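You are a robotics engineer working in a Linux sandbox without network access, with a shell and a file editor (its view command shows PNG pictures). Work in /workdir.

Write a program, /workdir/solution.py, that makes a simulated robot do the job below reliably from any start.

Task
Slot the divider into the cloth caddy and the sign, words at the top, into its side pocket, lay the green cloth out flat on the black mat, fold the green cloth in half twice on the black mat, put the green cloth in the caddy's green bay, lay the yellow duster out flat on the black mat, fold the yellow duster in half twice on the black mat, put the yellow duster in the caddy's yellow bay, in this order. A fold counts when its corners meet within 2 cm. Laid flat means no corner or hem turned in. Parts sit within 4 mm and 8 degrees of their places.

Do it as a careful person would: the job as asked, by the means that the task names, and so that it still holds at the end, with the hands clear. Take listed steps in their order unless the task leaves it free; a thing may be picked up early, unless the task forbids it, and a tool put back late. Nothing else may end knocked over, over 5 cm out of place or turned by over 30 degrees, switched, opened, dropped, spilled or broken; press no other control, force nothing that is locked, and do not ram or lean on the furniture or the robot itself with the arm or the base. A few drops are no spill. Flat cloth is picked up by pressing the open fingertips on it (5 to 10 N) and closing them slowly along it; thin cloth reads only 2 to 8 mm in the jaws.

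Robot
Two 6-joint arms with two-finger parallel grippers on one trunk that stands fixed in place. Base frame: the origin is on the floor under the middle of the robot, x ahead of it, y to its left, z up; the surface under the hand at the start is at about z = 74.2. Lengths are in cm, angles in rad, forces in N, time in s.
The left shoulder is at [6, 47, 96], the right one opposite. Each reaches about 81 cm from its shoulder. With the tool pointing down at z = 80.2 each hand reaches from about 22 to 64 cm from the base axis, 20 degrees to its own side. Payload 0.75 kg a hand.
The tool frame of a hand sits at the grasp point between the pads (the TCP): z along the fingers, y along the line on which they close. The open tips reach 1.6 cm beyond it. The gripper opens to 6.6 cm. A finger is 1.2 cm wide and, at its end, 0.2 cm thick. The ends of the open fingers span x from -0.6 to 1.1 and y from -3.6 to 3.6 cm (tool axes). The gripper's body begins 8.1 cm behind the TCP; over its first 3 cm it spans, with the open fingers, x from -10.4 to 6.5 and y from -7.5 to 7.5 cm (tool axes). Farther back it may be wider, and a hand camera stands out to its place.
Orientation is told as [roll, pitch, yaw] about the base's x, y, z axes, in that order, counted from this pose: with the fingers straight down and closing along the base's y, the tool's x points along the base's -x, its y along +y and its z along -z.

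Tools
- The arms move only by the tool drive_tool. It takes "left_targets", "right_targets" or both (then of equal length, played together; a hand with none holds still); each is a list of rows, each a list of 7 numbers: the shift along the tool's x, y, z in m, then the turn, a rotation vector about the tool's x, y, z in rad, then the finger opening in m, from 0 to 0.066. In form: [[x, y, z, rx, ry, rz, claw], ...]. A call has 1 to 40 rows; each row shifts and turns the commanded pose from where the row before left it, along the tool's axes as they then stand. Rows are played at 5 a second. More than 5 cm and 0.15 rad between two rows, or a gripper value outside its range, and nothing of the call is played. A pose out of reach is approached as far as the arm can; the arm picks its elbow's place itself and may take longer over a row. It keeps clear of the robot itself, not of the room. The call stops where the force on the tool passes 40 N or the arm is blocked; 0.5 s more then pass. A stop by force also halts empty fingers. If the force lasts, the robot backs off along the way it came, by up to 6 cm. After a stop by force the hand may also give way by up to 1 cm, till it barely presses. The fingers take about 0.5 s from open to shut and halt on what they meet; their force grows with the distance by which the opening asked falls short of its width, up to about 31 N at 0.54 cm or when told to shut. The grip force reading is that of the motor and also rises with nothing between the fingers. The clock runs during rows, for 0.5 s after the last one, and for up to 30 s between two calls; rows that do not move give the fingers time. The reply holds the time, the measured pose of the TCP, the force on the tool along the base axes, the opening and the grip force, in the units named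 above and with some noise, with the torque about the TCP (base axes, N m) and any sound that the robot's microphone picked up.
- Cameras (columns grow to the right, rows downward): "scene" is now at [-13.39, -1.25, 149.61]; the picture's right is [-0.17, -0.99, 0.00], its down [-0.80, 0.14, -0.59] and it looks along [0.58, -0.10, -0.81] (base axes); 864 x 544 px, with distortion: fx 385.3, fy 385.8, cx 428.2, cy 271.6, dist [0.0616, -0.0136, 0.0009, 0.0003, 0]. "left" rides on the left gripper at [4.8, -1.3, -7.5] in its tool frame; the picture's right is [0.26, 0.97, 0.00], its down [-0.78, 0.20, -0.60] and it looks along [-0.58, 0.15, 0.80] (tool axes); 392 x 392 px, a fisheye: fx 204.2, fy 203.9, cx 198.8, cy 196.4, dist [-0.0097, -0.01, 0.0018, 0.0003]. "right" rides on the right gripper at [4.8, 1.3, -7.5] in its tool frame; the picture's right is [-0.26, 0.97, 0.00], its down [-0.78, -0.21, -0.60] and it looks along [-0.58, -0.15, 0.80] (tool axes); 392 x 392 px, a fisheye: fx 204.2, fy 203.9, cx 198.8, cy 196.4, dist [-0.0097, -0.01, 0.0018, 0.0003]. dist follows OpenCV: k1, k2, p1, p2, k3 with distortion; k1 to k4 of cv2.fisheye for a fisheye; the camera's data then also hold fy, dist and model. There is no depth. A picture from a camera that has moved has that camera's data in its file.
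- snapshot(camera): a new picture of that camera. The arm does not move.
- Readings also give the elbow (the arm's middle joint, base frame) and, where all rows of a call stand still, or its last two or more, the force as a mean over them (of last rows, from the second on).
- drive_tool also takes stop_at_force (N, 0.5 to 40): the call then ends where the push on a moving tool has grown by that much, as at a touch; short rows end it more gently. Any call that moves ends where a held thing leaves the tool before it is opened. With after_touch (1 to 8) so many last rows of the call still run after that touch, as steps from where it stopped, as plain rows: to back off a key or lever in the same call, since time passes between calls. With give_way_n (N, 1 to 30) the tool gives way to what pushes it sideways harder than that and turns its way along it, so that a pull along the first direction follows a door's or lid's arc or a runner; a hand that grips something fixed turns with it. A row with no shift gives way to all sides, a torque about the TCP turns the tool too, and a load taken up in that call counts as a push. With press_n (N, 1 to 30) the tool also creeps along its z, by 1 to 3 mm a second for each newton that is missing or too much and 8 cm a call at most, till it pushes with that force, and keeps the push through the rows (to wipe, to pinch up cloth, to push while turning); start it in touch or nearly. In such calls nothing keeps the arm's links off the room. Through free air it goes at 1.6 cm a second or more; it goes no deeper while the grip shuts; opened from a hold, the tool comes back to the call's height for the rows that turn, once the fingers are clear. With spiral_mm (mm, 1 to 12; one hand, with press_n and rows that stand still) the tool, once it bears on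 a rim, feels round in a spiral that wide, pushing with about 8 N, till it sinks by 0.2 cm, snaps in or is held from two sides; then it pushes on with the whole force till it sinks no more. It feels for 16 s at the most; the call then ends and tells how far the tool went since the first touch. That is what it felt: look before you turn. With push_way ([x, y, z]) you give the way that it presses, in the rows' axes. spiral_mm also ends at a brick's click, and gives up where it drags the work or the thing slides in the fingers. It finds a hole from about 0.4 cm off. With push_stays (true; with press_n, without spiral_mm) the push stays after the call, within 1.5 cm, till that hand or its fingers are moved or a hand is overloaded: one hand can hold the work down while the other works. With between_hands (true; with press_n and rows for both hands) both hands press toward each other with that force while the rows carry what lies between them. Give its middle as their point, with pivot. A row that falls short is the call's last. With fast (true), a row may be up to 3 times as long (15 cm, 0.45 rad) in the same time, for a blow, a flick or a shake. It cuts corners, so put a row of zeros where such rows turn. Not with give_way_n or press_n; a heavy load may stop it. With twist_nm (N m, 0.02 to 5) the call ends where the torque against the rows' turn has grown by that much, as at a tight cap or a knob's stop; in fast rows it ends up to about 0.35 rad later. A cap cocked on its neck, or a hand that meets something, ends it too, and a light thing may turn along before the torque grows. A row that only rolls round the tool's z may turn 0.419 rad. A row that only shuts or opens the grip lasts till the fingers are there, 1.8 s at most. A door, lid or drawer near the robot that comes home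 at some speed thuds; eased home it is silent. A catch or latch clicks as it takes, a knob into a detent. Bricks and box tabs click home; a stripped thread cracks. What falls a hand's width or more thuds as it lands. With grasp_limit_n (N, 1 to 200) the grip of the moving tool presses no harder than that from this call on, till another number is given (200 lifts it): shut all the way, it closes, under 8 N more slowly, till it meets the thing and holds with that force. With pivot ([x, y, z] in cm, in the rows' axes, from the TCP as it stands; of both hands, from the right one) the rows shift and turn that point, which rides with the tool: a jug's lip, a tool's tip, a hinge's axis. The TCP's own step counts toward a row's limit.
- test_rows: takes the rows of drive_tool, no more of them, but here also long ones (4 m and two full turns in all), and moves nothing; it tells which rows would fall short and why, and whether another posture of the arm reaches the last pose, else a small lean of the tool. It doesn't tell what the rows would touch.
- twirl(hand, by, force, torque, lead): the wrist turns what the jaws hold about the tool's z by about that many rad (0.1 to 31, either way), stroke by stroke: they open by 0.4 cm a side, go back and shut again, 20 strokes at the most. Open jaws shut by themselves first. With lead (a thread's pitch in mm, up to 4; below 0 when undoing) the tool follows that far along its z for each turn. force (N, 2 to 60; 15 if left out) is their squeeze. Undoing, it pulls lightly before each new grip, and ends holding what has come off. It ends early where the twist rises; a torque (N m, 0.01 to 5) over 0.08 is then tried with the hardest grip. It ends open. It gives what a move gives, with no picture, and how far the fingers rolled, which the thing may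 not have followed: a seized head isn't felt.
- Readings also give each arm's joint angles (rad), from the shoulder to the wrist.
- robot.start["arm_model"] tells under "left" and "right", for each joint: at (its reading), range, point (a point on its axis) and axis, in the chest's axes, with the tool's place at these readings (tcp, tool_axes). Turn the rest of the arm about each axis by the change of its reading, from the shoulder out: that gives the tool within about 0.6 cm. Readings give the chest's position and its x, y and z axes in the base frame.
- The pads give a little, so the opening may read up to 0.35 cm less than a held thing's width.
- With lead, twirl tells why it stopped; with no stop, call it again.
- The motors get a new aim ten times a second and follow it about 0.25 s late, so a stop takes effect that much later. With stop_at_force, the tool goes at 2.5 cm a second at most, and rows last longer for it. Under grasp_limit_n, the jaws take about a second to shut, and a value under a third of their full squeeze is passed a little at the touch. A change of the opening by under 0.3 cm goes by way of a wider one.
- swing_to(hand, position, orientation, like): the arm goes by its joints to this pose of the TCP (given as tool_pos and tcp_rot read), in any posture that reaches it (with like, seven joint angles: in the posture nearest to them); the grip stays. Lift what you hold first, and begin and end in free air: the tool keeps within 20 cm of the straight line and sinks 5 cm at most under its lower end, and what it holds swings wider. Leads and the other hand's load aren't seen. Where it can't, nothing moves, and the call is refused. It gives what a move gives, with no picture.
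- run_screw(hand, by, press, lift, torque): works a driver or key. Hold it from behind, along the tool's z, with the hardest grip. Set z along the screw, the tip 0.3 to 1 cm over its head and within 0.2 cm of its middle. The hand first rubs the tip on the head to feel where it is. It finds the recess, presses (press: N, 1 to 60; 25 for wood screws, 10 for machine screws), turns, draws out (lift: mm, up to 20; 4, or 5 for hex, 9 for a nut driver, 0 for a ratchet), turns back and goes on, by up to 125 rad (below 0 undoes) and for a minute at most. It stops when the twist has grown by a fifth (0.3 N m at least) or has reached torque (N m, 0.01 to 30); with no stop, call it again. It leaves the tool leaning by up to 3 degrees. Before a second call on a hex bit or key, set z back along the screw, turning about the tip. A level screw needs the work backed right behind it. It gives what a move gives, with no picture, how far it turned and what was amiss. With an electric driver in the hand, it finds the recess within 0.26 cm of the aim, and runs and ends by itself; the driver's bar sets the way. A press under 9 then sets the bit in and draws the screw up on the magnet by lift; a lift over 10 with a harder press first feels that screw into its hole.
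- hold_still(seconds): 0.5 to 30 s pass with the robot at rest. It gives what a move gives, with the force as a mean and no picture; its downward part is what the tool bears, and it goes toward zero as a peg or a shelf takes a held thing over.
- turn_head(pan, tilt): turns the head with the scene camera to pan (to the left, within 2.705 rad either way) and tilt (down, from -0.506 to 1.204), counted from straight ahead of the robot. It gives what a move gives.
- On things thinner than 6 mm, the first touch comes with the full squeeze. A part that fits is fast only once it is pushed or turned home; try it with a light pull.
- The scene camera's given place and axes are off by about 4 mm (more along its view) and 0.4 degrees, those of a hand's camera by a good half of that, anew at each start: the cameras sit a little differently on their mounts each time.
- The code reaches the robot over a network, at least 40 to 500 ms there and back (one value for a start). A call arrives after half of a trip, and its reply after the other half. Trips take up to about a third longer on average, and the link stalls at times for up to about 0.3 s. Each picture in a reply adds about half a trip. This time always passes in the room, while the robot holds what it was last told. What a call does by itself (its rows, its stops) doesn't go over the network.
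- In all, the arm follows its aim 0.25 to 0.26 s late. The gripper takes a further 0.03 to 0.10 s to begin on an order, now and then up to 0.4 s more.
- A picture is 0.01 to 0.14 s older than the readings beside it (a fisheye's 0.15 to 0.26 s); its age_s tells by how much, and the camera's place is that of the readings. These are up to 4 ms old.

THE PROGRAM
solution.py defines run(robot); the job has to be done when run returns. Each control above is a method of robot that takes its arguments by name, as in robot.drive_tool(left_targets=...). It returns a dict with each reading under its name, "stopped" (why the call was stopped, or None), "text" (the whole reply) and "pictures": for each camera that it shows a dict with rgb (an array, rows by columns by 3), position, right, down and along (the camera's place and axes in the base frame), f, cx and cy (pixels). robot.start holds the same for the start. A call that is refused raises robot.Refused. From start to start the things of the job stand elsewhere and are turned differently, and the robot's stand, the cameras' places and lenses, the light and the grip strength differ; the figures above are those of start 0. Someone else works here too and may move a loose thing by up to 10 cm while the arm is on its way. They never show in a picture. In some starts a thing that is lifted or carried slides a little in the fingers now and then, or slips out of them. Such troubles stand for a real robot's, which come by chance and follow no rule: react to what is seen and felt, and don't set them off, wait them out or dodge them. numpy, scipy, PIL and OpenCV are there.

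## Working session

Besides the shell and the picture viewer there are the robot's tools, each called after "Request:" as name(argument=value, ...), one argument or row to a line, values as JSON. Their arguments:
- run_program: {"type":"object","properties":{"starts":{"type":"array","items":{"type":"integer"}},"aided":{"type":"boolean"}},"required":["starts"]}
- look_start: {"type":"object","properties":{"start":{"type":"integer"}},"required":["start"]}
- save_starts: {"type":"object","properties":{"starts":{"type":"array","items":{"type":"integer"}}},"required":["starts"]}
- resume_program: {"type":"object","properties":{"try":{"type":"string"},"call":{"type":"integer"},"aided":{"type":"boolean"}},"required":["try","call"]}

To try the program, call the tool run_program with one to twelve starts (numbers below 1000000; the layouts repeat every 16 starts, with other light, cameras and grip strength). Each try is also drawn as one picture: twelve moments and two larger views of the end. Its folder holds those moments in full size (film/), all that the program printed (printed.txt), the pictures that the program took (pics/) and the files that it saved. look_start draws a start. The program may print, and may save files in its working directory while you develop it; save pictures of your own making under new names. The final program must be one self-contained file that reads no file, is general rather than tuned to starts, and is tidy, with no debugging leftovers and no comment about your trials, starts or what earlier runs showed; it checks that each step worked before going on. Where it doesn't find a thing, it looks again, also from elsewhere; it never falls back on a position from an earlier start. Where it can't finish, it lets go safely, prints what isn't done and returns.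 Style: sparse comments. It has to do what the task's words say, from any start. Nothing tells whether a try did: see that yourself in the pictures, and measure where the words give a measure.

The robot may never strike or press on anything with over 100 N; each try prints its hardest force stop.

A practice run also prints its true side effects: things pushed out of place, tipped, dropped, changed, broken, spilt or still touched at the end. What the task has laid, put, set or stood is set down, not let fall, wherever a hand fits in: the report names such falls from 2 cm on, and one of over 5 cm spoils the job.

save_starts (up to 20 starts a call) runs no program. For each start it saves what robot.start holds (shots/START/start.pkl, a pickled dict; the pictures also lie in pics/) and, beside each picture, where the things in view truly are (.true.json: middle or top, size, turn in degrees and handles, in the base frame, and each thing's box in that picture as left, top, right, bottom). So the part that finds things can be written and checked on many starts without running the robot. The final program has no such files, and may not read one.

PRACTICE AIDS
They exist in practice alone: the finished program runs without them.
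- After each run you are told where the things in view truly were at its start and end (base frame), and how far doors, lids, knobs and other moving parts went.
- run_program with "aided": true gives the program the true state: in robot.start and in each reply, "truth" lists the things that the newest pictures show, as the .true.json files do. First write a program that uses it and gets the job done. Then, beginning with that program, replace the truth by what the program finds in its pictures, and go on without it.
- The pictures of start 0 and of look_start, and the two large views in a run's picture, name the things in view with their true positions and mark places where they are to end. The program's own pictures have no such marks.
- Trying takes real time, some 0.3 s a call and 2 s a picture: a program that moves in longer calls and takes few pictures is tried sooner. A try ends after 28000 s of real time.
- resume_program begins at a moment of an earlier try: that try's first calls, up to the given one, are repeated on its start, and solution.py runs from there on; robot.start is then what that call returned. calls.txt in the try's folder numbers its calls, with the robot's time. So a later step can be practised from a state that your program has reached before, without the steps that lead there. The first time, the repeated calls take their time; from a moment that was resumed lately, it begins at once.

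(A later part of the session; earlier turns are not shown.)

```bash
cd /workdir && wc -l src/*.py dev/dbg.py dev/p_*.py && cat src/i_fold.py
```

```text
   106 src/a_geom.py
   130 src/b_edges.py
   316 src/c_arm.py
   248 src/d_world.py
   415 src/e_plates.py
    93 src/f_outline.py
   323 src/g_hands.py
   226 src/h_spread.py
   224 src/i_fold.py
   153 dev/dbg.py
    45 dev/p_c.py
    36 dev/p_calib.py
    30 dev/p_contact.py
    16 dev/p_e.py
     4 dev/p_h.py
    26 dev/p_k.py
    16 dev/p_look.py
    34 dev/p_o.py
     9 dev/p_plates.py
    10 dev/p_play.py
     8 dev/p_r.py
    63 dev/p_s.py
    38 dev/p_t.py
    45 dev/p_u.py
    34 dev/p_v.py
    69 dev/p_w.py
     4 dev/p_x.py
    39 dev/p_y.py
    37 dev/p_z.py
  2797 total


class Folder:
    """Folds by pinching along the middle: the halves hang together and are drawn down onto the mat."""

    def __init__(self, spreader):
        self.spreader, self.hands, self.world, self.rig = spreader, spreader.hands, spreader.world, spreader.rig
        self.colour, self.side, self.thickness = spreader.colour, spreader.side, spreader.thickness

    @staticmethod
    def box(outline, side):
        """The outline's four corners, anticlockwise, beginning with the two that lie towards side."""
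        points = cv2.boxPoints(cv2.minAreaRect(outline.points.astype(np.float32)))
        points = sorted(points, key=lambda p: wrap(angle_of(p - outline.centre) - angle_of(side) - np.pi / 2))
        corners = [outline.corner_near(p, 2.0) for p in points]
        return np.array([p if c is None else c.xy for p, c in zip(points, corners)])

    def release(self, arms, under=-UP, opening=2.4):
        """Opens the hands without moving the finger under the spine, and draws them back along the fingers."""
        paths = {}
        for arm in arms:
            here = arm.goal
            way = here.axes[:, 1] * -np.sign(here.axes[:, 1] @ under)
            opened = here.shifted(at(way, abs(way[2])) * opening / 2, opening)
            paths[arm] = [opened, opened.shifted(-3 * here.axes[:, 2]), opened.shifted(-4 * here.axes[:, 2] + 3 * UP, opening + 1.5)]
        self.hands.held.clear()
        self.hands.insist(paths, 8, grip_speed=4, grasp_limit_n=200)

    def middle_pinches(self, corners, inset=2.2):
        near_right, far_right, far_left, near_left = corners
        # the half that ends on top comes out longer, and the other one is to show under it
        share = 0.5 - X.shift1 / self.side
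        left, right = near_left + share * (far_left - near_left), near_right + share * (far_right - near_right)
        along = unit(left - right)
        return self.hands.together(*(self.hands.ridge_pinches(arm, at(end - arm.side * inset * along, SURFACE), -arm.side * along, 16, X.open1)
                                     for arm, end in zip(self.rig.arms, (left, right))))

    def fold_once(self, outline, pinches):
        hands, spreader, length = self.hands, self.spreader, self.side / 2 - 1.5
        span = norm(pinches[0].pose.tip - pinches[1].pose.tip) - 0.3
        hands.take(pinches, outline, self.colour, X.force1, exact=True)
        DBG_note(self, 'nip1')
        facings = hands.hang(np.array([spreader.near + 6, spreader.middle, SURFACE + length + 3]), span)
        middle = max(self.world.mat.pos[1] - 3.9, -4.0)
        way = hands.over_edge(length, spreader.near + length - 0.4 - 0.17 * middle, 1.3)
        pairs = [hands.pair(np.array([x, middle, z]), span, facings, cant=0.45 * cant) for x, z, cant in way]
        hands.both(pairs[:1], 12, rest=3)
        hands.both(pairs[1:], 10, rest=1)
        DBG_note(self, 'laid1')
        self.release(self.rig.arms)

    def cross_pinches(self, outline):
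        """Two ridges across the halved cloth, so close together that the left hand leans over the right one's camera."""
        hands, corners = self.hands, self.box(outline, heading(0.0))
        hem, along = corners[2:].mean(0), unit(left_of(corners[3] - corners[2]))
        along *= np.sign(along[0])
        depth = np.median(outline.between_rims(hem, along), 0)
        # the half that ends on top comes out longer, most of all at the hem
        for inset, short in ((0, 0), (-0.4, 0), (0, -0.4), (-0.4, -0.4), (0.4, -0.5), (-0.8, 0.4), (-0.8, -0.5), (-0.9, 1.0), (0.9, -0.7)):
            near, far = (at(hem + x * along - (X.bias * self.thickness + aside) * left_of(along), SURFACE + self.thickness)
                         for x, aside in ((depth[0] + X.inset + inset, X.aside), (depth[1] - X.far - short, 0.0)))
            pair = hands.together(hands.ridge_pinches(self.rig.left, near, along, 16, X.opening, (0.45, 0.55, 0.63), [0]),
                                  hands.ridge_pinches(self.rig.right, far, along, 16, X.opening, (0.15, 0.07, 0.0, -0.08, -0.16, -0.24), [0]), 2.5)
            if pair:
                P('M   cross', inset, short, depth)
                return pair
        raise Mishap("the cloth is out of reach")

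    def fold_again(self, outline):
        hands, arms, length = self.hands, self.rig.arms, self.side / 2 - 1.5
        near, far = pinches = self.cross_pinches(outline)
        P('M   leans', [round(float(np.arcsin(p.pose.axes[0, 2])), 2) for p in pinches], *[np.round(p.pose.tip[:2], 1) for p in pinches])
        hands.hover({near.arm: near.pose.shifted(at(-2.9 * near.along, HOVER)), far.arm: far.pose.raised(HOVER)})
        hands.reach_for(pinches, outline, self.colour, True)
        DBG_rec(self, 'touch2')
        stopped = hands.nip(pinches, (X.force, X.farforce))
        DBG_rec(self, 'nip2')
        hands.held.update({p.arm: p for p in pinches})
        hands.check(stopped)
        start = level((near.pose.tip + far.pose.tip) / 2, near.pose.tip[2], angle_of(near.along))
        # any pull between the hands would draw the inner layer out of the fingers
        slack = max(norm(near.pose.tip - far.pose.tip) - hands.span(), 0) + X.slk
        holds = {p.arm: (start.inverse() @ p.pose).shifted([p.arm.side * slack / 2, 0, 0]) for p in pinches}

        def carried(frames):
            return {arm: [(frame @ hold).opened(0.0) for frame in frames] for arm, hold in holds.items()}

        nearest = self.spreader.near + length + 0.5
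        ends = np.arange(np.clip(self.world.bay(self.colour).pos[0] + 5, nearest, nearest + X.out), nearest - 1, -1.5)
        for end, cant, y in product(ends, (0.55, 0.45, 0.35, 0.25, 0.12), np.maximum((-4, -6, -2, 0), self.world.mat.pos[1] - 5.5)):
            frames = [Pose([x, y, z], turn([0, share * (cant if x > 35 else 0.45), 0]) @ turn(-UP * np.pi / 2))
                      for x, z, share in hands.over_edge(length, end, 1.3 + 2 * self.thickness)]
            if all(arm.reaches(*path[-2:], slack=0.3) and hands.room(arm, path[-1]) > 1 for arm, path in carried(frames).items()):
                break
        P('M   bar', end, cant, y)
        lifted = start.shifted([-2, -1, length + 3 - self.thickness])
        turning = [level(lifted.pos + share ** 2 * (frames[0].pos - lifted.pos), lifted.pos[2], start.yaw - share * (np.pi / 2 + start.yaw))
                   for share in (0.2, 0.4, 0.6, 0.8)]
        hands.carry(carried([start.raised(2.5), lifted]), 10, rest=1, grasp_limit_n=X.sq)
        self.rig.settle(*arms, within=0.4, angle=0.04, rounds=1)
        DBG_rec(self, 'lift2')
        hands.carry(carried([*turning, frames[0]]), 12, rest=3)
        DBG_rec(self, 'hang2'); DBG_shot(self, near.arm, 'hang2')
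        hands.carry(carried(frames[1:]), 10, rest=1)
        DBG_rec(self, 'laid2')
        self.release(arms)

    def take_spine(self, outline, arm):
        """One fingertip holds the first fold's edge down while the other gathers both its halves; gives where it is held."""
        hands, corners = self.hands, self.box(outline, heading(-np.pi / 2))
        along = unit(corners[1] - corners[0])
        middle, inward = corners[:2].mean(0) - X.off * along, left_of(along)
        if X.ridge:
            bite, opening, cant, z = X.ropen + X.rflap, X.ropen, 0.0, 3 * self.thickness
        else:
            bite, opening, cant = X.bite, X.bite + 0.9, X.scoop * self.thickness
            z = opening / 2 * np.sin(cant)
        tip = at(middle + inward * (bite - opening / 2 * np.cos(cant)), SURFACE + z)
        _, pose = next(hands.fitting(arm, tip, angle_of(along), opening, cant), (0, None))
        if pose is None:
            raise Mishap("the cloth is out of reach")
        pinch = Pinch(arm, pose, middle, 12)
        hands.reach_for([pinch], outline, self.colour, False)
        DBG_shot(self, arm, 're1')
        stopped = hands.nip([pinch], X.rforce if X.ridge else X.scforce, {arm: at(-inward * np.cos(cant), np.sin(cant)) / 2})
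        DBG_shot(self, arm, 're2'); DBG_rec(self, 'nip3')
        hands.grasped([pinch], stopped)
        P('M   spine', arm.width)
        if arm.width < 2.1 * self.thickness - 0.03:
            hands.carry({arm: arm.goal.raised(-2.0)}, 6)
            self.release([arm])
            raise Mishap("only one half of the cloth was caught")
        return bite

    def stow(self, outline):
        """Draws the cloth over the caddy's rim into its bay."""
        hands, arm, height = self.hands, self.rig.right, 1.3 + 2 * self.thickness
        bite = self.take_spine(outline, arm)
        bay = self.world.bay(self.colour) @ Pose([-X.off, 0, 0])
        x, y, _ = bay.inverse() @ arm.goal.tip
        before, length = min(y - 3, 13.0), self.side / 2 - bite
        end, swerve = (4.7 + 1.5 * X.ridge) - length, np.clip(np.arctan2(-1.2 * x, y - before), -0.6, 0.6)
        tow = X.tow or length + 3.7
        swerve *= tow < 10
        path = [arm.reaching(bay @ tip, bay.yaw + yaw, 0.1, cant, 0.0) for *tip, yaw, cant in (
            (0.8 * x, 0.8 * y + 0.2 * before, 0.6 * tow, 0.5 * swerve, (X.tcant + 0.3) / 2), (-0.2 * x * (tow < 10), before, tow, swerve, X.tcant),
            (-0.15 * x * (tow < 10), 7, tow, 0.3 * swerve, X.tcant), (0, end + X.touch * length, 0.83 * length if tow > 10 else 5.5, 0, X.tcant),
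            (0, end + 0.15 * length, 0.37 * length, 0, (X.tcant + X.ecant) / 2), (0, end, height, 0, X.ecant))]
        P('M   stow', round(x, 1), round(y, 1), 'room', [round(hands.room(arm, p), 1) for p in path])
        hands.carry({arm: path[:3]}, 8)
        DBG_note(self, 'hang3')
        hands.carry({arm: path[3:]}, 8, rest=1)
        DBG_note(self, 'laid3')
        if X.ridge:
            hands.carry({arm: arm.goal.raised(0.2 + 3 * self.thickness - height)}, 4)
            hands.held.clear()
            hands.rub([arm], np.r_[0, 0, np.linspace(0, X.ropen, 10), X.ropen], X.unforce, {arm: -bay.axes[:, 1] / 2})
            hands.insist({arm: arm.goal.raised(5)}, 8)
        else:
            self.release([arm], under=-bay.axes[:, 1])

    def neat(self, outline, folds):
        """Whether the outline is that of the cloth so often folded, with its corners together."""
        short, long = sorted(cv2.minAreaRect(outline.points.astype(np.float32))[1])
        half = self.side / 2
        P('   neat', folds, round(short, 2), round(long, 2), round(outline.area / short / long, 3))
        if folds == 1:
            return half - 1 < short < half + X.f1 and abs(long - self.side) < 1.5 and outline.area > 0.88 * short * long
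        return half - 1 < short and long < half + X.f2 and outline.area > 0.85 * short * long

    def from_above(self, xy, z):
        """The cloth around xy as the right hand sees it, or None."""
        hands, arm = self.hands, self.rig.right
        turns = (hand_axes(arm.bearing(xy), lean) for lean in np.arange(-0.15, 0.8, 0.1))
        poses = [Pose(at(xy, z) - axes @ [2.3, 1.3, 20.5], axes, OPEN) for axes in turns]
        hands.hover({arm: next(filter(arm.reaches, poses), poses[-1])})
        view, plan = self.world.close_up(arm, learn=False), Plan(xy - 19, xy + 19, 0.25)
        found = blobs(morph(hands.seen(view, self.colour, plan, z) > 0.45, cv2.MORPH_CLOSE, 1), 700)
        outline = Outline(plan, ndi.binary_fill_holes(found[0]), z) if found else None
        DBG_above(self, view, plan, z, outline)
        return outline

    def stowed(self):
        bay = self.world.bay(self.colour)
        outline = self.from_above(bay.pos[:2], bay.pos[2] + 3 * self.thickness)
        measure(self, 'stow', outline)
        return outline is not None and self.neat(outline, 2) and np.abs(bay.inverse() @ at(outline.points, 0.0))[:, :2].max() < BAY_SIZE / 2 + 0.6

    def work(self):
        """Lays the cloth out, folds it twice and stows it; each step is checked, and a poor one is made again."""
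        hands, spreader, folds, retries = self.hands, self.spreader, 0, 0
        for _ in range(X.looks):
            try:
                outline = hands.look(self.colour, 0.15 + folds * self.thickness)
                if ROBOT[0].time > X.until: raise Trouble('time')
                if folds:
                    measure(self, 'f%d' % folds, outline)
                if folds == 2 and not self.neat(outline, 2):
                    folds, retries = 1, retries + 1
                if folds and (retries > 2 or not self.neat(outline, folds) or not self.world.on_mat(outline, 0.5)):
                    P('M   AGAIN')
                    folds = retries = 0
                if folds == 0:
                    corners = spreader.work_on(outline)
                    pinches = corners is not None and self.middle_pinches(corners)
                    if pinches:
                        folds, spreader.smoothed = 1, 0
                        self.fold_once(outline, pinches)
                    elif corners is not None:
                        spreader.open_further(outline)
                elif folds == 1:
                    folds = 2
                    self.fold_again(outline)
                else:
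                    retries += 1
                    measure(self, 'f2h', self.from_above(outline.centre, SURFACE + 3 * self.thickness))
                    self.stow(outline)
                    if self.stowed() or X.once:
                        return
                    folds = 0
            except Mishap as mishap:
                P('M   mishap', ROBOT[0].n, str(mishap)[:60])
                hands.recover() if folds else spreader.carry_on()
        raise Trouble("it is not folded and in its bay")
```

```bash
cd /workdir && cat src/g_hands.py dev/dbg.py dev/p_x.py
```

```text
BITE = 2.7
PINCH_OPENING = 4.5
HOVER = 5.0
LEANS = (0.1, 0.0, 0.2, -0.1, 0.3, -0.2, 0.4, -0.3, 0.5, -0.4, 0.6, -0.5)
DECK, DECK_SIZE = Pose([0, 0, 60]), (31, 80, 62)
HAND_BLOCKS = (((0, 0, -0.7), (2.4, 8, 4.6)), ((0, 0, -5.5), (4, 12.9, 5.2)), ((0, 0, -9.8), (7, 15, 3.4)),
               ((-6.8, 0, -11), (7.6, 6, 5.9)), ((5, 0, -7.7), (3, 5.4, 2.6)), ((0, 0, -17), (6, 7, 12)))


class Mishap(Exception):
    """The cloth slipped, or was not where it had been seen."""


class Pinch:
    """A place for the open fingertips; the hand's picture is checked within radius of point."""

    def __init__(self, arm, pose, point, radius, along=None, cost=0.0):
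        self.arm, self.pose, self.point, self.radius, self.along, self.cost = arm, pose, point, radius, along, cost
        self.outer, self.offset, self.bite = 0.0, 0.0, BITE


def gap(*hands):
    """Clearance between two hands, each given as its arm and pose."""
    return min(box_distance(pose @ arm.body(pose.grip), other @ Pose(centre), size)
               for (arm, pose), (_, other) in (hands, hands[::-1]) for centre, size in HAND_BLOCKS)


def cant_towards(direction, facing, cant):
    return cant * np.sign(direction @ left_of(heading(facing)))


class Hands:
    """Seeing, pinching, carrying and letting go of cloth."""

    def __init__(self, world):
        self.world, self.rig = world, world.rig
        self.held, self.missed = {}, []

    def seen(self, view, colour, plan, z):
        return sample(cloth_share(view, colour), view.project(at(plan.xy, z)), np.nan)

    def outline(self, colour, height=0.15):
        """The cloth as the head sees it, or None."""
        world, plan = self.world, self.world.plan
        view = world.overview()
        world.track_caddy(view)
        label = plan.fill(rectangle(world.bay(colour), LABEL_SIZE, 0.8))
        mask = (self.seen(view, colour, plan, SURFACE + height) > 0.45) & ~label
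        for blob in blobs(morph(mask, cv2.MORPH_CLOSE, 1), 700):
            if world.table[blob].mean() > 0.4:
                return Outline(plan, ndi.binary_fill_holes(blob), SURFACE + height)
        return None

    def look(self, colour, height=0.15):
        self.stand_by()
        outline = self.outline(colour, height)
        if outline is None and not self.held:
            self.rig.park()
            for pan, tilt in ((0.0, 0.0), (0.45, 0.0), (-0.45, 0.0), (0.0, 0.25)):
                self.world.glance(pan, tilt)
                outline = outline or self.outline(colour, height)
            self.world.glance(0.0, 0.0)
        DBG_look(self, colour, outline)
        if outline is None:
            raise Mishap("the cloth is not in sight")
        return outline

    def room(self, arm, pose):
        """Clearance of a hand from the caddy, what stands in it, the wall and the robot."""
        world, points = self.world, pose @ arm.body(pose.grip)
        plates = [plate.distance(points, world.caddy @ plate.seat) for plate in world.fitted]
        return min(plates + [world.caddy_gap(points), world.mat.pos[0] + 30 - points[:, 0].max(), box_distance(points, DECK, DECK_SIZE)])

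    def fitting(self, arm, tip, yaw, opening, cant=0.0, leans=LEANS):
        """Poses with the open fingertips at tip that the arm reaches and has room for."""
        other, fingers = self.rig.other(arm), tip + np.outer(np.linspace(-0.5, 0.5, 7) * opening, at(left_of(heading(yaw)), 0.0))
        if self.world.caddy_gap(fingers) < 0.8:
            return
        for lean in leans:
            pose = tips_at(tip, hand_axes(yaw, lean, cant), opening)
            if arm.reaches(pose.raised(-0.7), pose, slack=X.slack) and arm.reaches(pose.raised(HOVER + 1), slack=X.slack - 0.4) and self.room(arm, pose) > 0.8:
                if other not in self.held or gap((arm, pose), (other, other.goal.opened(0.0))) > 3.0:
                    yield abs(lean - 0.05) + 0.1 * abs(arm.roll(pose)), pose

    def edge_pinches(self, arm, outline, corner, ahead, offsets=(1.5, 2.2, 3.0, 4.0, 5.0)):
        """Ways of pinching an edge beside a corner with one fingertip on the cloth, the best first."""
        along = corner.ahead if ahead else corner.behind
        found = []
        for skew in (0, 0.2, -0.2, 0.4, -0.4):
            across = heading(angle_of(along) + skew + (np.pi / 2 if ahead else -np.pi / 2))
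            for offset in offsets:
                rim = outline.rim(corner.xy + offset * along, across)
                if rim is not None and outline.inside(rim + BITE * across) > 1.0:
                    break
            else:
                continue
            tip = at(rim + (BITE - PINCH_OPENING / 2) * across, SURFACE)
            if box_distance(tip[None], self.world.caddy, TRAY_SIZE) < 0 or tip[0] < self.world.edge + 2:
                continue
            extra = 2 * abs(skew) + 0.3 * abs(offset - offsets[0]) + sum(norm(rim - spot) < 3 for spot in self.missed)
            for flip in (0, np.pi):
                for cost, pose in islice(self.fitting(arm, tip, angle_of(along) + skew + flip, PINCH_OPENING), 4):
                    pinch = Pinch(arm, pose, rim, 5.5, heading(angle_of(along) + skew), cost + extra + 0.1 * flip)
                    pinch.outer, pinch.offset = -np.sign(across @ pose.axes[:2, 1]), offset
                    found.append(pinch)
        return sorted(found, key=lambda p: p.cost)

    def ridge_pinches(self, arm, tip, along, radius, opening=4.0, leans=LEANS, flips=(0, np.pi), cant=0.0):
        """Ways of raising a ridge that runs through tip, with both fingertips on the cloth, the best first."""
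        found = [Pinch(arm, pose, tip[:2], radius, along, cost + 0.1 * flip) for flip in flips
                 for cost, pose in islice(self.fitting(arm, tip, angle_of(along) + flip, opening, cant * np.cos(flip), leans), 5)]
        return sorted(found, key=lambda p: p.cost)

    @staticmethod
    def together(first, second, least=3.5):
        pairs = sorted(product(first[:12], second[:12]), key=lambda p: p[0].cost + p[1].cost)
        return next((list(pair) for pair in pairs if gap(*((p.arm, p.pose) for p in pair)) > least), None)

    def hover(self, poses, height=SURFACE + 12):
        """Brings hands to poses by a way above the things on the table."""
        paths = {}
        for arm, pose in poses.items():
            here = arm.goal
            far = norm((here.pos - pose.pos)[:2]) > 3 or abs(wrap(here.facing - pose.facing)) > 0.5
            away = here.raised(far * max(height - here.tip[2], 0), arm.aim.grip)
            above = (pose.raised(far * max(z - pose.tip[2], 0)) for z in height - np.arange(8))
            paths[arm] = [away if arm.reaches(away) else arm.reaching(away.tip, away.facing, grip=away.grip),
                          next(filter(arm.reaches, above), pose), pose]
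        self.carry(paths, 24, rest=1)

    def locate(self, pinch, outline, colour, follow):
        """How far the hand is to move by its own picture; unless it is to follow the cloth, that is only checked."""
        arm, point = pinch.arm, pinch.point
        view = self.world.close_up(arm, learn=False)
        own = view.tool.twist_to(arm.pose) * [1, 1, 0, 0, 0, 1]
        if not pinch.radius:
            return own
        other = self.rig.other(arm)
        body = other.pose @ other.body(other.width)
        body = body[(body - view.pos) @ view.axes[:, 2] > 1]
        if len(body) > 2:
            cv2.fillConvexPoly(view.classes, cv2.convexHull(view.project(body).astype(np.int32)), 0)
        patch = Plan(point - pinch.radius, point + pinch.radius, 0.2 + pinch.radius / 100)
        share = self.seen(view, colour, patch, outline.z)
        known = np.isfinite(share) & (np.linalg.norm(patch.xy - point, axis=-1) < pinch.radius)
        known &= np.abs(outline.inside(patch.xy)) < (5.5 if pinch.radius < 6 else 2.0)
        if known.sum() < 200:
            return own
        shift = np.zeros(2)
        for step, count in ((0.3, 8), (0.06, 4)):
            shifts = shift + step * np.array(list(product(range(-count, count + 1), repeat=2)))
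            expected = np.clip(0.5 + 3 * outline.inside(patch.xy[known] - shifts[:, None]), 0, 1)
            misfit = np.abs(expected - share[known]).mean(1) + 0.008 * (shifts ** 2).sum(1)
            shift = shifts[misfit.argmin()]
        P('   locate', arm.name, shift, own[:2], view.fitted, round(misfit.min(), 3), known.sum()); DBG_aim(view, point, outline, shift)
        if misfit.min() > 0.25 - 0.05 * follow or norm(shift) > (2.6 if follow and misfit.min() < 0.12 else 1.8):
            self.missed.append(point)
            raise Mishap("the cloth is not where it was seen")
        return own + np.r_[shift, 0, 0, 0, 0] * follow

    def reach_for(self, pinches, outline, colour, exact):
        """Brings the open fingertips onto the cloth."""
        self.hover({p.arm: p.pose.raised(HOVER) for p in pinches})
        for p in pinches:
            p.pose = p.pose.twisted(self.locate(p, outline, colour, not exact))
        self.carry({p.arm: p.pose.raised(1.5) for p in pinches}, 10, rest=1)
        self.rig.settle(*(p.arm for p in pinches), within=0.2, angle=0.012 if exact else 0.025, rounds=2 + exact, weights=(1, 1, 0.4))
        self.carry({p.arm: p.pose.raised(-0.3) for p in pinches}, 4)
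        for _ in range(3 * exact):
            misses = {p: at(p.pose.tip - p.arm.pose.tip, 0.0) for p in pinches}
            P('   touch', [np.r_[miss @ p.pose.axes[:, 1], norm(miss)] for p, miss in misses.items()])
            off = [p for p, miss in misses.items() if abs(miss @ p.pose.axes[:, 1]) > 0.08 or norm(miss) > 0.5]
            if not off:
                break
            self.carry({p.arm: p.pose.raised(1.5) for p in off}, 8)
            for p in off:
                p.arm.trim[:3] += 0.8 * misses[p]
            self.carry({p.arm: [p.pose.raised(1.5), p.pose.raised(-0.3)] for p in off}, 4)

    def rub(self, arms, openings, force, shifts=None):
        """Presses the fingertips down while they open or close."""
        forces = dict(zip(arms, np.broadcast_to(force, len(arms))))
        touch = {arm: arm.aim.raised(arm.read.pos[2] - arm.aim.pos[2]) for arm in arms}
        stopped = self.rig.play({arm: [Pose(p.pos, p.axes, p.grip, (forces[arm] + 2) * k) for k in (0.4, 0.7, 1, 1)] for arm, p in touch.items()},
                                grasp_limit_n=200)
        rows = {}
        for arm, p in touch.items():
            push, way = forces[arm] + 2 + np.clip(forces[arm] - arm.force[2], -5, 5), np.zeros(3) if shifts is None else shifts[arm]
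            # the slight sway keeps the rows at their pace
            rows[arm] = [Pose(p.pos + p.axes[:, 0] * 0.012 * (k % 2) + way * (grip - openings[0]), p.axes, grip, push) for k, grip in enumerate(openings)]
        return stopped or self.rig.play(rows)

    def nip(self, pinches, force, shifts=None):
        """Closes the fingertips along the cloth, going on if it springs free on the way."""
        arms, opening = [p.arm for p in pinches], pinches[0].pose.grip
        for _ in range(6):
            stopped = self.rub(arms, np.r_[np.linspace(opening, 0, int(2 * opening) + 2), 0, 0], force, shifts)
            opening = min(arm.width for arm in arms)
            if "left the tool" not in (stopped or "") or opening < 0.1:
                break
        return stopped

    def take(self, pinches, outline, colour, force=11.0, exact=False):
        self.reach_for(pinches, outline, colour, exact)
        self.grasped(pinches, self.nip(pinches, force))

    def grasped(self, pinches, stopped):
        for p in pinches:
            P('   pinched', p.arm.name, p.arm.width, 'at', p.point, p.arm.pose.tip - p.pose.tip, p.arm.force, ROBOT[0].time)
            self.held[p.arm] = p
        self.missed += [p.point for p in pinches]
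        self.check(stopped)
        self.carry({p.arm: p.arm.pose.raised(2.5, 0.0) for p in pinches}, 8)
        self.missed = []

    def check(self, stopped):
        lost = [arm for arm in self.held if arm.width < 0.05 or "left the tool" in (stopped or "") and f"({arm.name} hand)" in stopped]
        for arm in lost:
            del self.held[arm]
        if lost or stopped:
            raise Mishap("the cloth slipped" if lost else stopped)

    def carry(self, paths, speed, **options):
        self.check(self.rig.move(paths, speed, **options))

    def insist(self, paths, speed, **options):
        """A motion that is taken up again after a stop."""
        for _ in range(3):
            if not self.rig.move(paths, speed, **options):
                break

    def let_go(self, *arms):
        """Sets pinched edges down: the inner fingertip stays while the outer one strokes the hem out."""
        if not arms:
            return
        self.rig.move({arm: arm.goal.raised(SURFACE + 0.1 + 0.3 * arm.width - arm.goal.tip[2]) for arm in arms}, 8, stop_at_force=18)
        paths = {}
        for arm in arms:
            here, pinch = arm.goal, self.held.pop(arm)
            opening = pinch.bite + 0.8
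            opened = here.shifted((unit(at(here.axes[:, 1], 0.0)) * pinch.outer + UP * abs(here.axes[2, 1])) * opening / 2, opening)
            paths[arm] = [opened, opened.raised(2.5), opened.raised(5.0, 6.0)]
        self.insist(paths, 10, grip_speed=4.5)

    def stroke(self, pinches, outline, colour):
        """Smooths corners: the inner fingertip holds the cloth while the outer one slides out over the corner."""
        arms = [p.arm for p in pinches]
        self.reach_for(pinches, outline, colour, False)
        self.rub(arms, np.r_[0.6, 0.6, np.linspace(0.6, 6.2, 9), 6.2], X.iron, {p.arm: p.pose.axes[:, 1] * np.sign(p.pose.axes[:2, 1] @ p.along) / 2 for p in pinches})
        self.insist({arm: arm.goal.raised(4.0) for arm in arms}, 10)

    def lift_free(self):
        paths = {arm: [arm.goal.raised(0.5, max(arm.aim.grip, 3.0)), arm.goal.raised(max(SURFACE + 8 - arm.goal.tip[2], 0.5), PINCH_OPENING)]
                 for arm in self.rig.arms if arm not in self.held}
        if paths:
            self.insist(paths, 10)

    def recover(self):
        """Sets down on the mat whatever is still held."""
        mat = self.world.mat.pos
        self.lift_free()
        for attempt in range(2):
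            try:
                self.stand_by()
                paths = {}
                for arm in self.held:
                    here, end = arm.goal, mat[:2] + (4, arm.side * (12 if len(self.held) > 1 else 3))
                    if here.tip[2] > SURFACE + 3.5 or box_distance(here.tip[None], self.world.mat, (*MAT_SIZE, 9)) > 0:
                        paths[arm] = [arm.reaching(at(xy, z), here.facing, 0.1, grip=0.0) for xy, z in
                                      ((here.tip, max(here.tip[2], SURFACE + 18)), (end - (12, 0), SURFACE + 22), (end, SURFACE + 2))]
                if paths:
                    self.carry(paths, 15)
                break
            except Mishap:
                continue
        self.let_go(*self.held)

    def stand_by(self):
        """Takes the free hands out of the head's view of the mat."""
        poses = {}
        for arm in self.rig.arms:
            pose = tips_at(np.array([self.world.mat.pos[0] - 11, arm.side * 36, SURFACE + 19]), hand_axes(-arm.side * 1.0), PINCH_OPENING)
            if arm not in self.held and norm(arm.goal.pos - pose.pos) > 3:
                poses[arm] = pose
        if poses:
            self.hover(poses)

    def pair(self, middle, span, facings, angle=np.pi / 2, cant=0.0):
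        """Poses of both hands holding a line; cant turns the fingers towards the robot."""
        reach, poses = at(heading(angle), 0.0) * span / 2, []
        for arm, facing in zip(self.rig.arms, facings):
            lean = (0.15 + max(24 - span, 0) * 0.045) * np.cos(facing - angle - (arm.side + 1) * np.pi / 2)
            poses.append(arm.reaching(middle + arm.side * reach, facing, lean, cant_towards(-heading(0.0), facing, cant), 0.0, 1.3))
        return poses

    def both(self, pairs, speed, **options):
        self.carry(dict(zip(self.rig.arms, zip(*pairs))), speed, **options)

    def span(self):
        return norm(self.rig.left.pose.tip - self.rig.right.pose.tip)

    def hang(self, middle, span):
        """Lifts what both hands hold and brings it across in front of the robot; gives the hands' headings."""
        arms = self.rig.arms
        a, b = (arm.goal.tip for arm in arms)
        start, angle = (a + b) / 2, angle_of(a - b)
        facings, turns = np.array([arm.goal.facing for arm in arms]), np.zeros(2)
        for k, arm in enumerate(arms):
            # each hand turns its part of the cloth towards the other hand, the way that its last joint allows
            end = wrap(facings[k] - arm.side * np.pi / 2 - angle_of(self.held[arm].along) - arm.bearing(middle))
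            turns[k] = end - wrap(facings[k] - arm.bearing(arm.goal.pos)) + arm.bearing(middle) - arm.bearing(arm.goal.pos)
        self.both([self.pair(at(start + (middle - start) * share, start[2] + (middle[2] - start[2]) * rise), span,
                             facings + turns * share, angle + wrap(np.pi / 2 - angle) * share)
                   for share, rise in ((0.05, 0.3), (0.2, 0.6), (0.5, 0.85), (0.8, 0.97), (1, 1))], 18, rest=1)
        return facings + turns

    def over_edge(self, length, end, height):
        """Way (x, z, share of the cant) that draws a hanging cloth over the table's edge, which combs it straight."""
        edge, low = self.world.edge, max(0.45 * length, 6.5)
        return [(x, SURFACE + z, cant) for x, z, cant in (
            (edge - 3.5, length + 3, 0.5), (edge - 3.5, low, 1), (edge + 4, 0.6 * low, 1), (end - 4, height + 1, 1), (end, height, 1))]


import pickle, time, os, json
np.set_printoptions(precision=2, suppress=True, linewidth=170, legacy='1.25')
def P(*a):
    with open('log.txt','a') as f: print(*a, file=f)
class _Counting:
    def __init__(self,robot): self._r=robot; self.n=0; self.truth={}; self.start=robot.start; self.Refused=robot.Refused; self.time=robot.start.get('time',0)
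    def __getattr__(self,name):
        f=getattr(self._r,name)
        def g(**k):
            self.n+=1
            r=f(**k)
            self.time=r.get('time',self.time)
            for t in r.get('truth') or []: self.truth[t['name']]=t
            return r
        return g
ROBOT=[None]; VERBOSE=False
def guarded(fn):
    def run(robot):
        import traceback
        ROBOT[0]=_Counting(robot)
        try: fn(ROBOT[0])
        except Exception: P(traceback.format_exc()); print('CRASH')
    return run
class _Pk(pickle.Pickler):
    def persistent_id(self,o):
        if isinstance(o,type) and globals().get(o.__name__) is o: return 'C'+o.__name__
        if o is ROBOT[0]: return 'R'
class _Un(pickle.Unpickler):
    def persistent_load(self,p): return ROBOT[0] if p=='R' else globals()[p[1:]]
def checkpoint(w,tag=''):
    n=ROBOT[0].n
    w.rig.reply={k:v for k,v in w.rig.reply.items() if k!='pictures'}
    with open(f'ck{n}.pkl','wb') as f: _Pk(f).dump((w,n,ROBOT[0].truth))
    if tag: P('CHECKPOINT',n,tag,'t',ROBOT[0].time)
def restore():
    run,n=open('/workdir/dev/resume.txt').read().split()
    w,n,ROBOT[0].truth=_Un(open(f'/workdir/runs/{run}/ck{n}.pkl','rb')).load()
    ROBOT[0].n=n
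    return w
def T(name):
    t=ROBOT[0].truth.get({GREEN:'green cloth',YELLOW:'yellow duster'}.get(name,name))
    return t
def corners(name):
    t=T(name); return None if t is None else np.array(t['own_corners'])
_cu=World.close_up
def close_up(self,arm,*a,**k):
    v=_cu(self,arm,*a,**k); VERBOSE and P('   close_up',ROBOT[0].n,arm.name,v.fitted,v.surprise[:3],np.degrees(v.surprise[3:])); return v
World.close_up=close_up
_k=[0]
def save(name,im):
    _k[0]+=1; cv2.imwrite(f'd{ROBOT[0].n:03d}_{_k[0]:02d}_{name}.png',np.ascontiguousarray(im[:,:,::-1]))
def dots(im,px,c=(255,0,255),r=1):
    for q in np.reshape(px,(-1,2)):
        if abs(q).max()<5000: cv2.circle(im,(int(round(q[0])),int(round(q[1]))),r,c,-1)
    return im
_play=Rig.play
def play(self,paths,*a,**k):
    r=_play(self,paths,*a,**k)
    x=[l for l in self.reply['text'].split('\n') if not l.startswith(('left_','right_','chest','head','time','stops so')) and 'joints allow' not in l and "row's line" not in l]
    if x: P('   !',ROBOT[0].n,self.reply['time'],x)
    return r
Rig.play=play
if 'Fitter' in globals():
    _ih=Fitter.in_hand
    def in_hand(self,arm,plate,held):
        h,v=_ih(self,arm,plate,held)
        if h is not None:
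            P('   in_hand',h.pos,held.twist_to(h)*[1,1,1,57,57,57],arm.width)
            pose=v.tool@h; save('held',dots(v.rgb.copy(),v.project(pose@plate.edges(pose,v.pos).points)))
        else: P('   LOST',arm.width)
        return h,v
    Fitter.in_hand=in_hand
WALL=time.time()
_ov=World.overview
def overview(self):
    self.last=_ov(self); return self.last
World.overview=overview
def my_corners(w,c):
    t=T(c); m=T('black mat')
    if t is None or m is None: return None
    return np.array(t['own_corners'])+at(w.mat.pos[:2]-np.array(m['top'])[:2],0.0)
def DBG_look(h,colour,o,tag='look'):
    w=h.world; v=w.last; t=T(colour)
    P('LOOK',ROBOT[0].n,'t',ROBOT[0].time,'wall',round(time.time()-WALL),'held',[a.name for a in h.held],'area',o and round(o.area/28**2,2),t and (t['lies_open'],t['own_corners']))
    if o is None: return
    P('    ',[(tuple(np.round(q.xy,1).tolist()),round(np.degrees(q.angle)),round(q.quality,2)) for q in o.corners])
    sub=Plan(o.centre-23,o.centre+23,46/320); im=sample(v.rgb,v.project(at(sub.xy,SURFACE))).copy()
    for q in o.corners: cv2.circle(im,tuple(int(x) for x in sub.cell(q.xy)[::-1]),int(3+6*q.quality),(255,0,0),1)
    c=my_corners(w,colour)
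    if c is not None: dots(im,sub.cell(c)[:,::-1],r=2)
    save(tag,im[::-1,::-1]); keep(v,c,colour,tag)
    w.last=None; checkpoint(TOP[0])
TOP=[None]
def keep(v,c,colour,tag):
    with open(f'h{ROBOT[0].n:03d}_{tag}.pkl','wb') as f: pickle.dump(({k:x for k,x in v.__dict__.items() if k!='tool'},c,colour),f)
def DBG_aim(view,point,o,shift):
    im=view.rgb.copy(); dots(im,view.project(at(o.points[::2]+shift,o.z)),r=0)
    dots(im,view.project(at(point+shift,SURFACE)),(255,0,0),3)
    save('aim',im[:320,36:356])
def DBG_shot(f,arm,tag):
    v=f.world.view(arm.name); save(tag,v.rgb[:320,36:356][::-1,::-1]); keep(v,my_corners(f.world,f.colour),f.colour,tag+arm.name)
def record(f,tag,**k):
    c=my_corners(f.world,f.colour)
    d=dict(tag=tag,n=ROBOT[0].n,t=ROBOT[0].time,colour='gy'[f.colour==YELLOW],c=None if c is None else np.round(c,2).tolist(),X={k:getattr(X,k) for k in VARY},tips=[np.round(a.pose.tip,2).tolist() for a in f.rig.arms],w=[a.width for a in f.rig.arms],**k)
    with open('rec.jsonl','a') as g: print(json.dumps(d),file=g)
def DBG_note(f,tag):
    w=f.world; v=w.overview(); c=my_corners(w,f.colour); w.last=None
    im=v.rgb.copy()
    if c is not None: dots(im,v.project(c))
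    save(tag,im[130:450,290:610]); record(f,tag)
def DBG_hand(sp,arm,tag):
    v=sp.world.close_up(arm,learn=False); keep(v,my_corners(sp.world,sp.colour),sp.colour,tag+arm.name)
    save(tag,v.rgb[:320,36:356][::-1,::-1])
START=int(re.findall(r'start(\d+)',os.getcwd()+'start0')[0])
def DBG_rec(f,tag):
    f.world.overview(); f.world.last=None; record(f,tag)
class X: shift1=0.8; open1=4.0; force1=11; aside=0.25; off=0; ridge=0; ropen=4.4; rflap=1.2; rforce=16; unforce=7; tcant=0.5; ecant=0.3; touch=0.52; force=24; opening=6.4; inset=1.5; far=2.0; slk=0.6; sq=200; farforce=24; out=0; scoop=0.9; scforce=5; tow=7.5; scant=0.08; until=9999; once=0; bite=3.2; twice=0; slack=0.4; bias=2.1; limit=0; rows=0; iron=11; short=1.0; smooth=1; accept=2.2; f1=2.2; f2=3.0; looks=14
Pose.push=0.0; VARY={}
def variant():
    q=open('/workdir/dev/queue.txt').read().split('\n'); open('/workdir/dev/queue.txt','w').write('\n'.join(q[1:]))
    open('/workdir/dev/resume.txt','w').write(' '.join(q[0].split()[:2]))
    for kv in q[0].split()[2:]: k,v=kv.split('='); setattr(X,k,eval(v))
    P('M VARIANT',q[0])
def measure(f,tag,o=None):
    c=my_corners(f.world,f.colour); t=T(f.colour)
    if c is None: return
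    box=None if o is None else np.round(sorted(cv2.minAreaRect(o.points.astype(np.float32))[1]),1)
    if tag[:4]=='flat': r='open %.2f sides %s z %s'%(t['lies_open'],np.round([norm(c[k]-c[k-1]) for k in range(4)],1),np.round(c[:,2]-74.2,1))
    elif tag=='f1':
        pairs=min((((0,1),(2,3)),((0,3),(1,2))),key=lambda p:sum(norm(c[a]-c[b]) for a,b in p))
        pairs=sorted([sorted([c[a],c[b]],key=lambda q:q[2]) for a,b in pairs],key=lambda p:-p[0][1])
        r='WORST %.1f '%max(norm(a-b) for a,b in pairs)+' '.join(str(np.round(b-a,1)) for a,b in pairs)
    else:
        d=c[np.argsort(c[:,2])]
        r='XY %.1f 3d %.1f '%(max(norm((a-b)[:2]) for a in c for b in c),max(norm(a-b) for a in c for b in c))+' '.join(str(np.round(q-d[0],1)) for q in d[1:])
    ref=f.world.mat.pos if tag!='stow' else f.world.bay(f.colour).pos
    P('M','gy'[f.colour==YELLOW],tag,ROBOT[0].n,'t%d'%ROBOT[0].time,r,'box',box,'at',np.round((c.mean(0)-ref)[:2],1))
    record(f,tag,box=None if box is None else box.tolist())
def DBG_above(f,v,plan,z,o):
    c=my_corners(f.world,f.colour); keep(v,c,f.colour,'above')
    sub=Plan(plan.low+6,plan.low+32,26/320); im=sample(v.rgb,v.project(at(sub.xy,z))).copy()
    if o is not None: dots(im,sub.cell(o.points[::2])[:,::-1],(255,0,0),0)
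    if c is not None: dots(im,sub.cell(v.on_plane(v.project(c),z))[:,::-1],r=2)
    save('above',im[::-1,::-1])
def DBG_plate(f,arm,tag,v=None,plate=None):
    v=v or f.world.view(arm.name); im=v.rgb.copy()
    if plate is not None: dots(im,v.project(plate.pose@plate.edges(plate.pose,v.pos).points))
    save(tag,im)
def cloth(h,colour):
    f=TOP[0]=Folder(Spreader(h,colour,28.0,0.3 if colour==GREEN else 0.15))
    f.work(); P('M DONE',ROBOT[0].time)
@guarded
def run(robot):
    rig=Rig(robot); w=World(rig); rig.park(); w.survey(); w.calibrate(); f=Fitter(w); f.place(f.divider); f.place(f.sign)
    h=Hands(w); cloth(h,GREEN); cloth(h,YELLOW)
```

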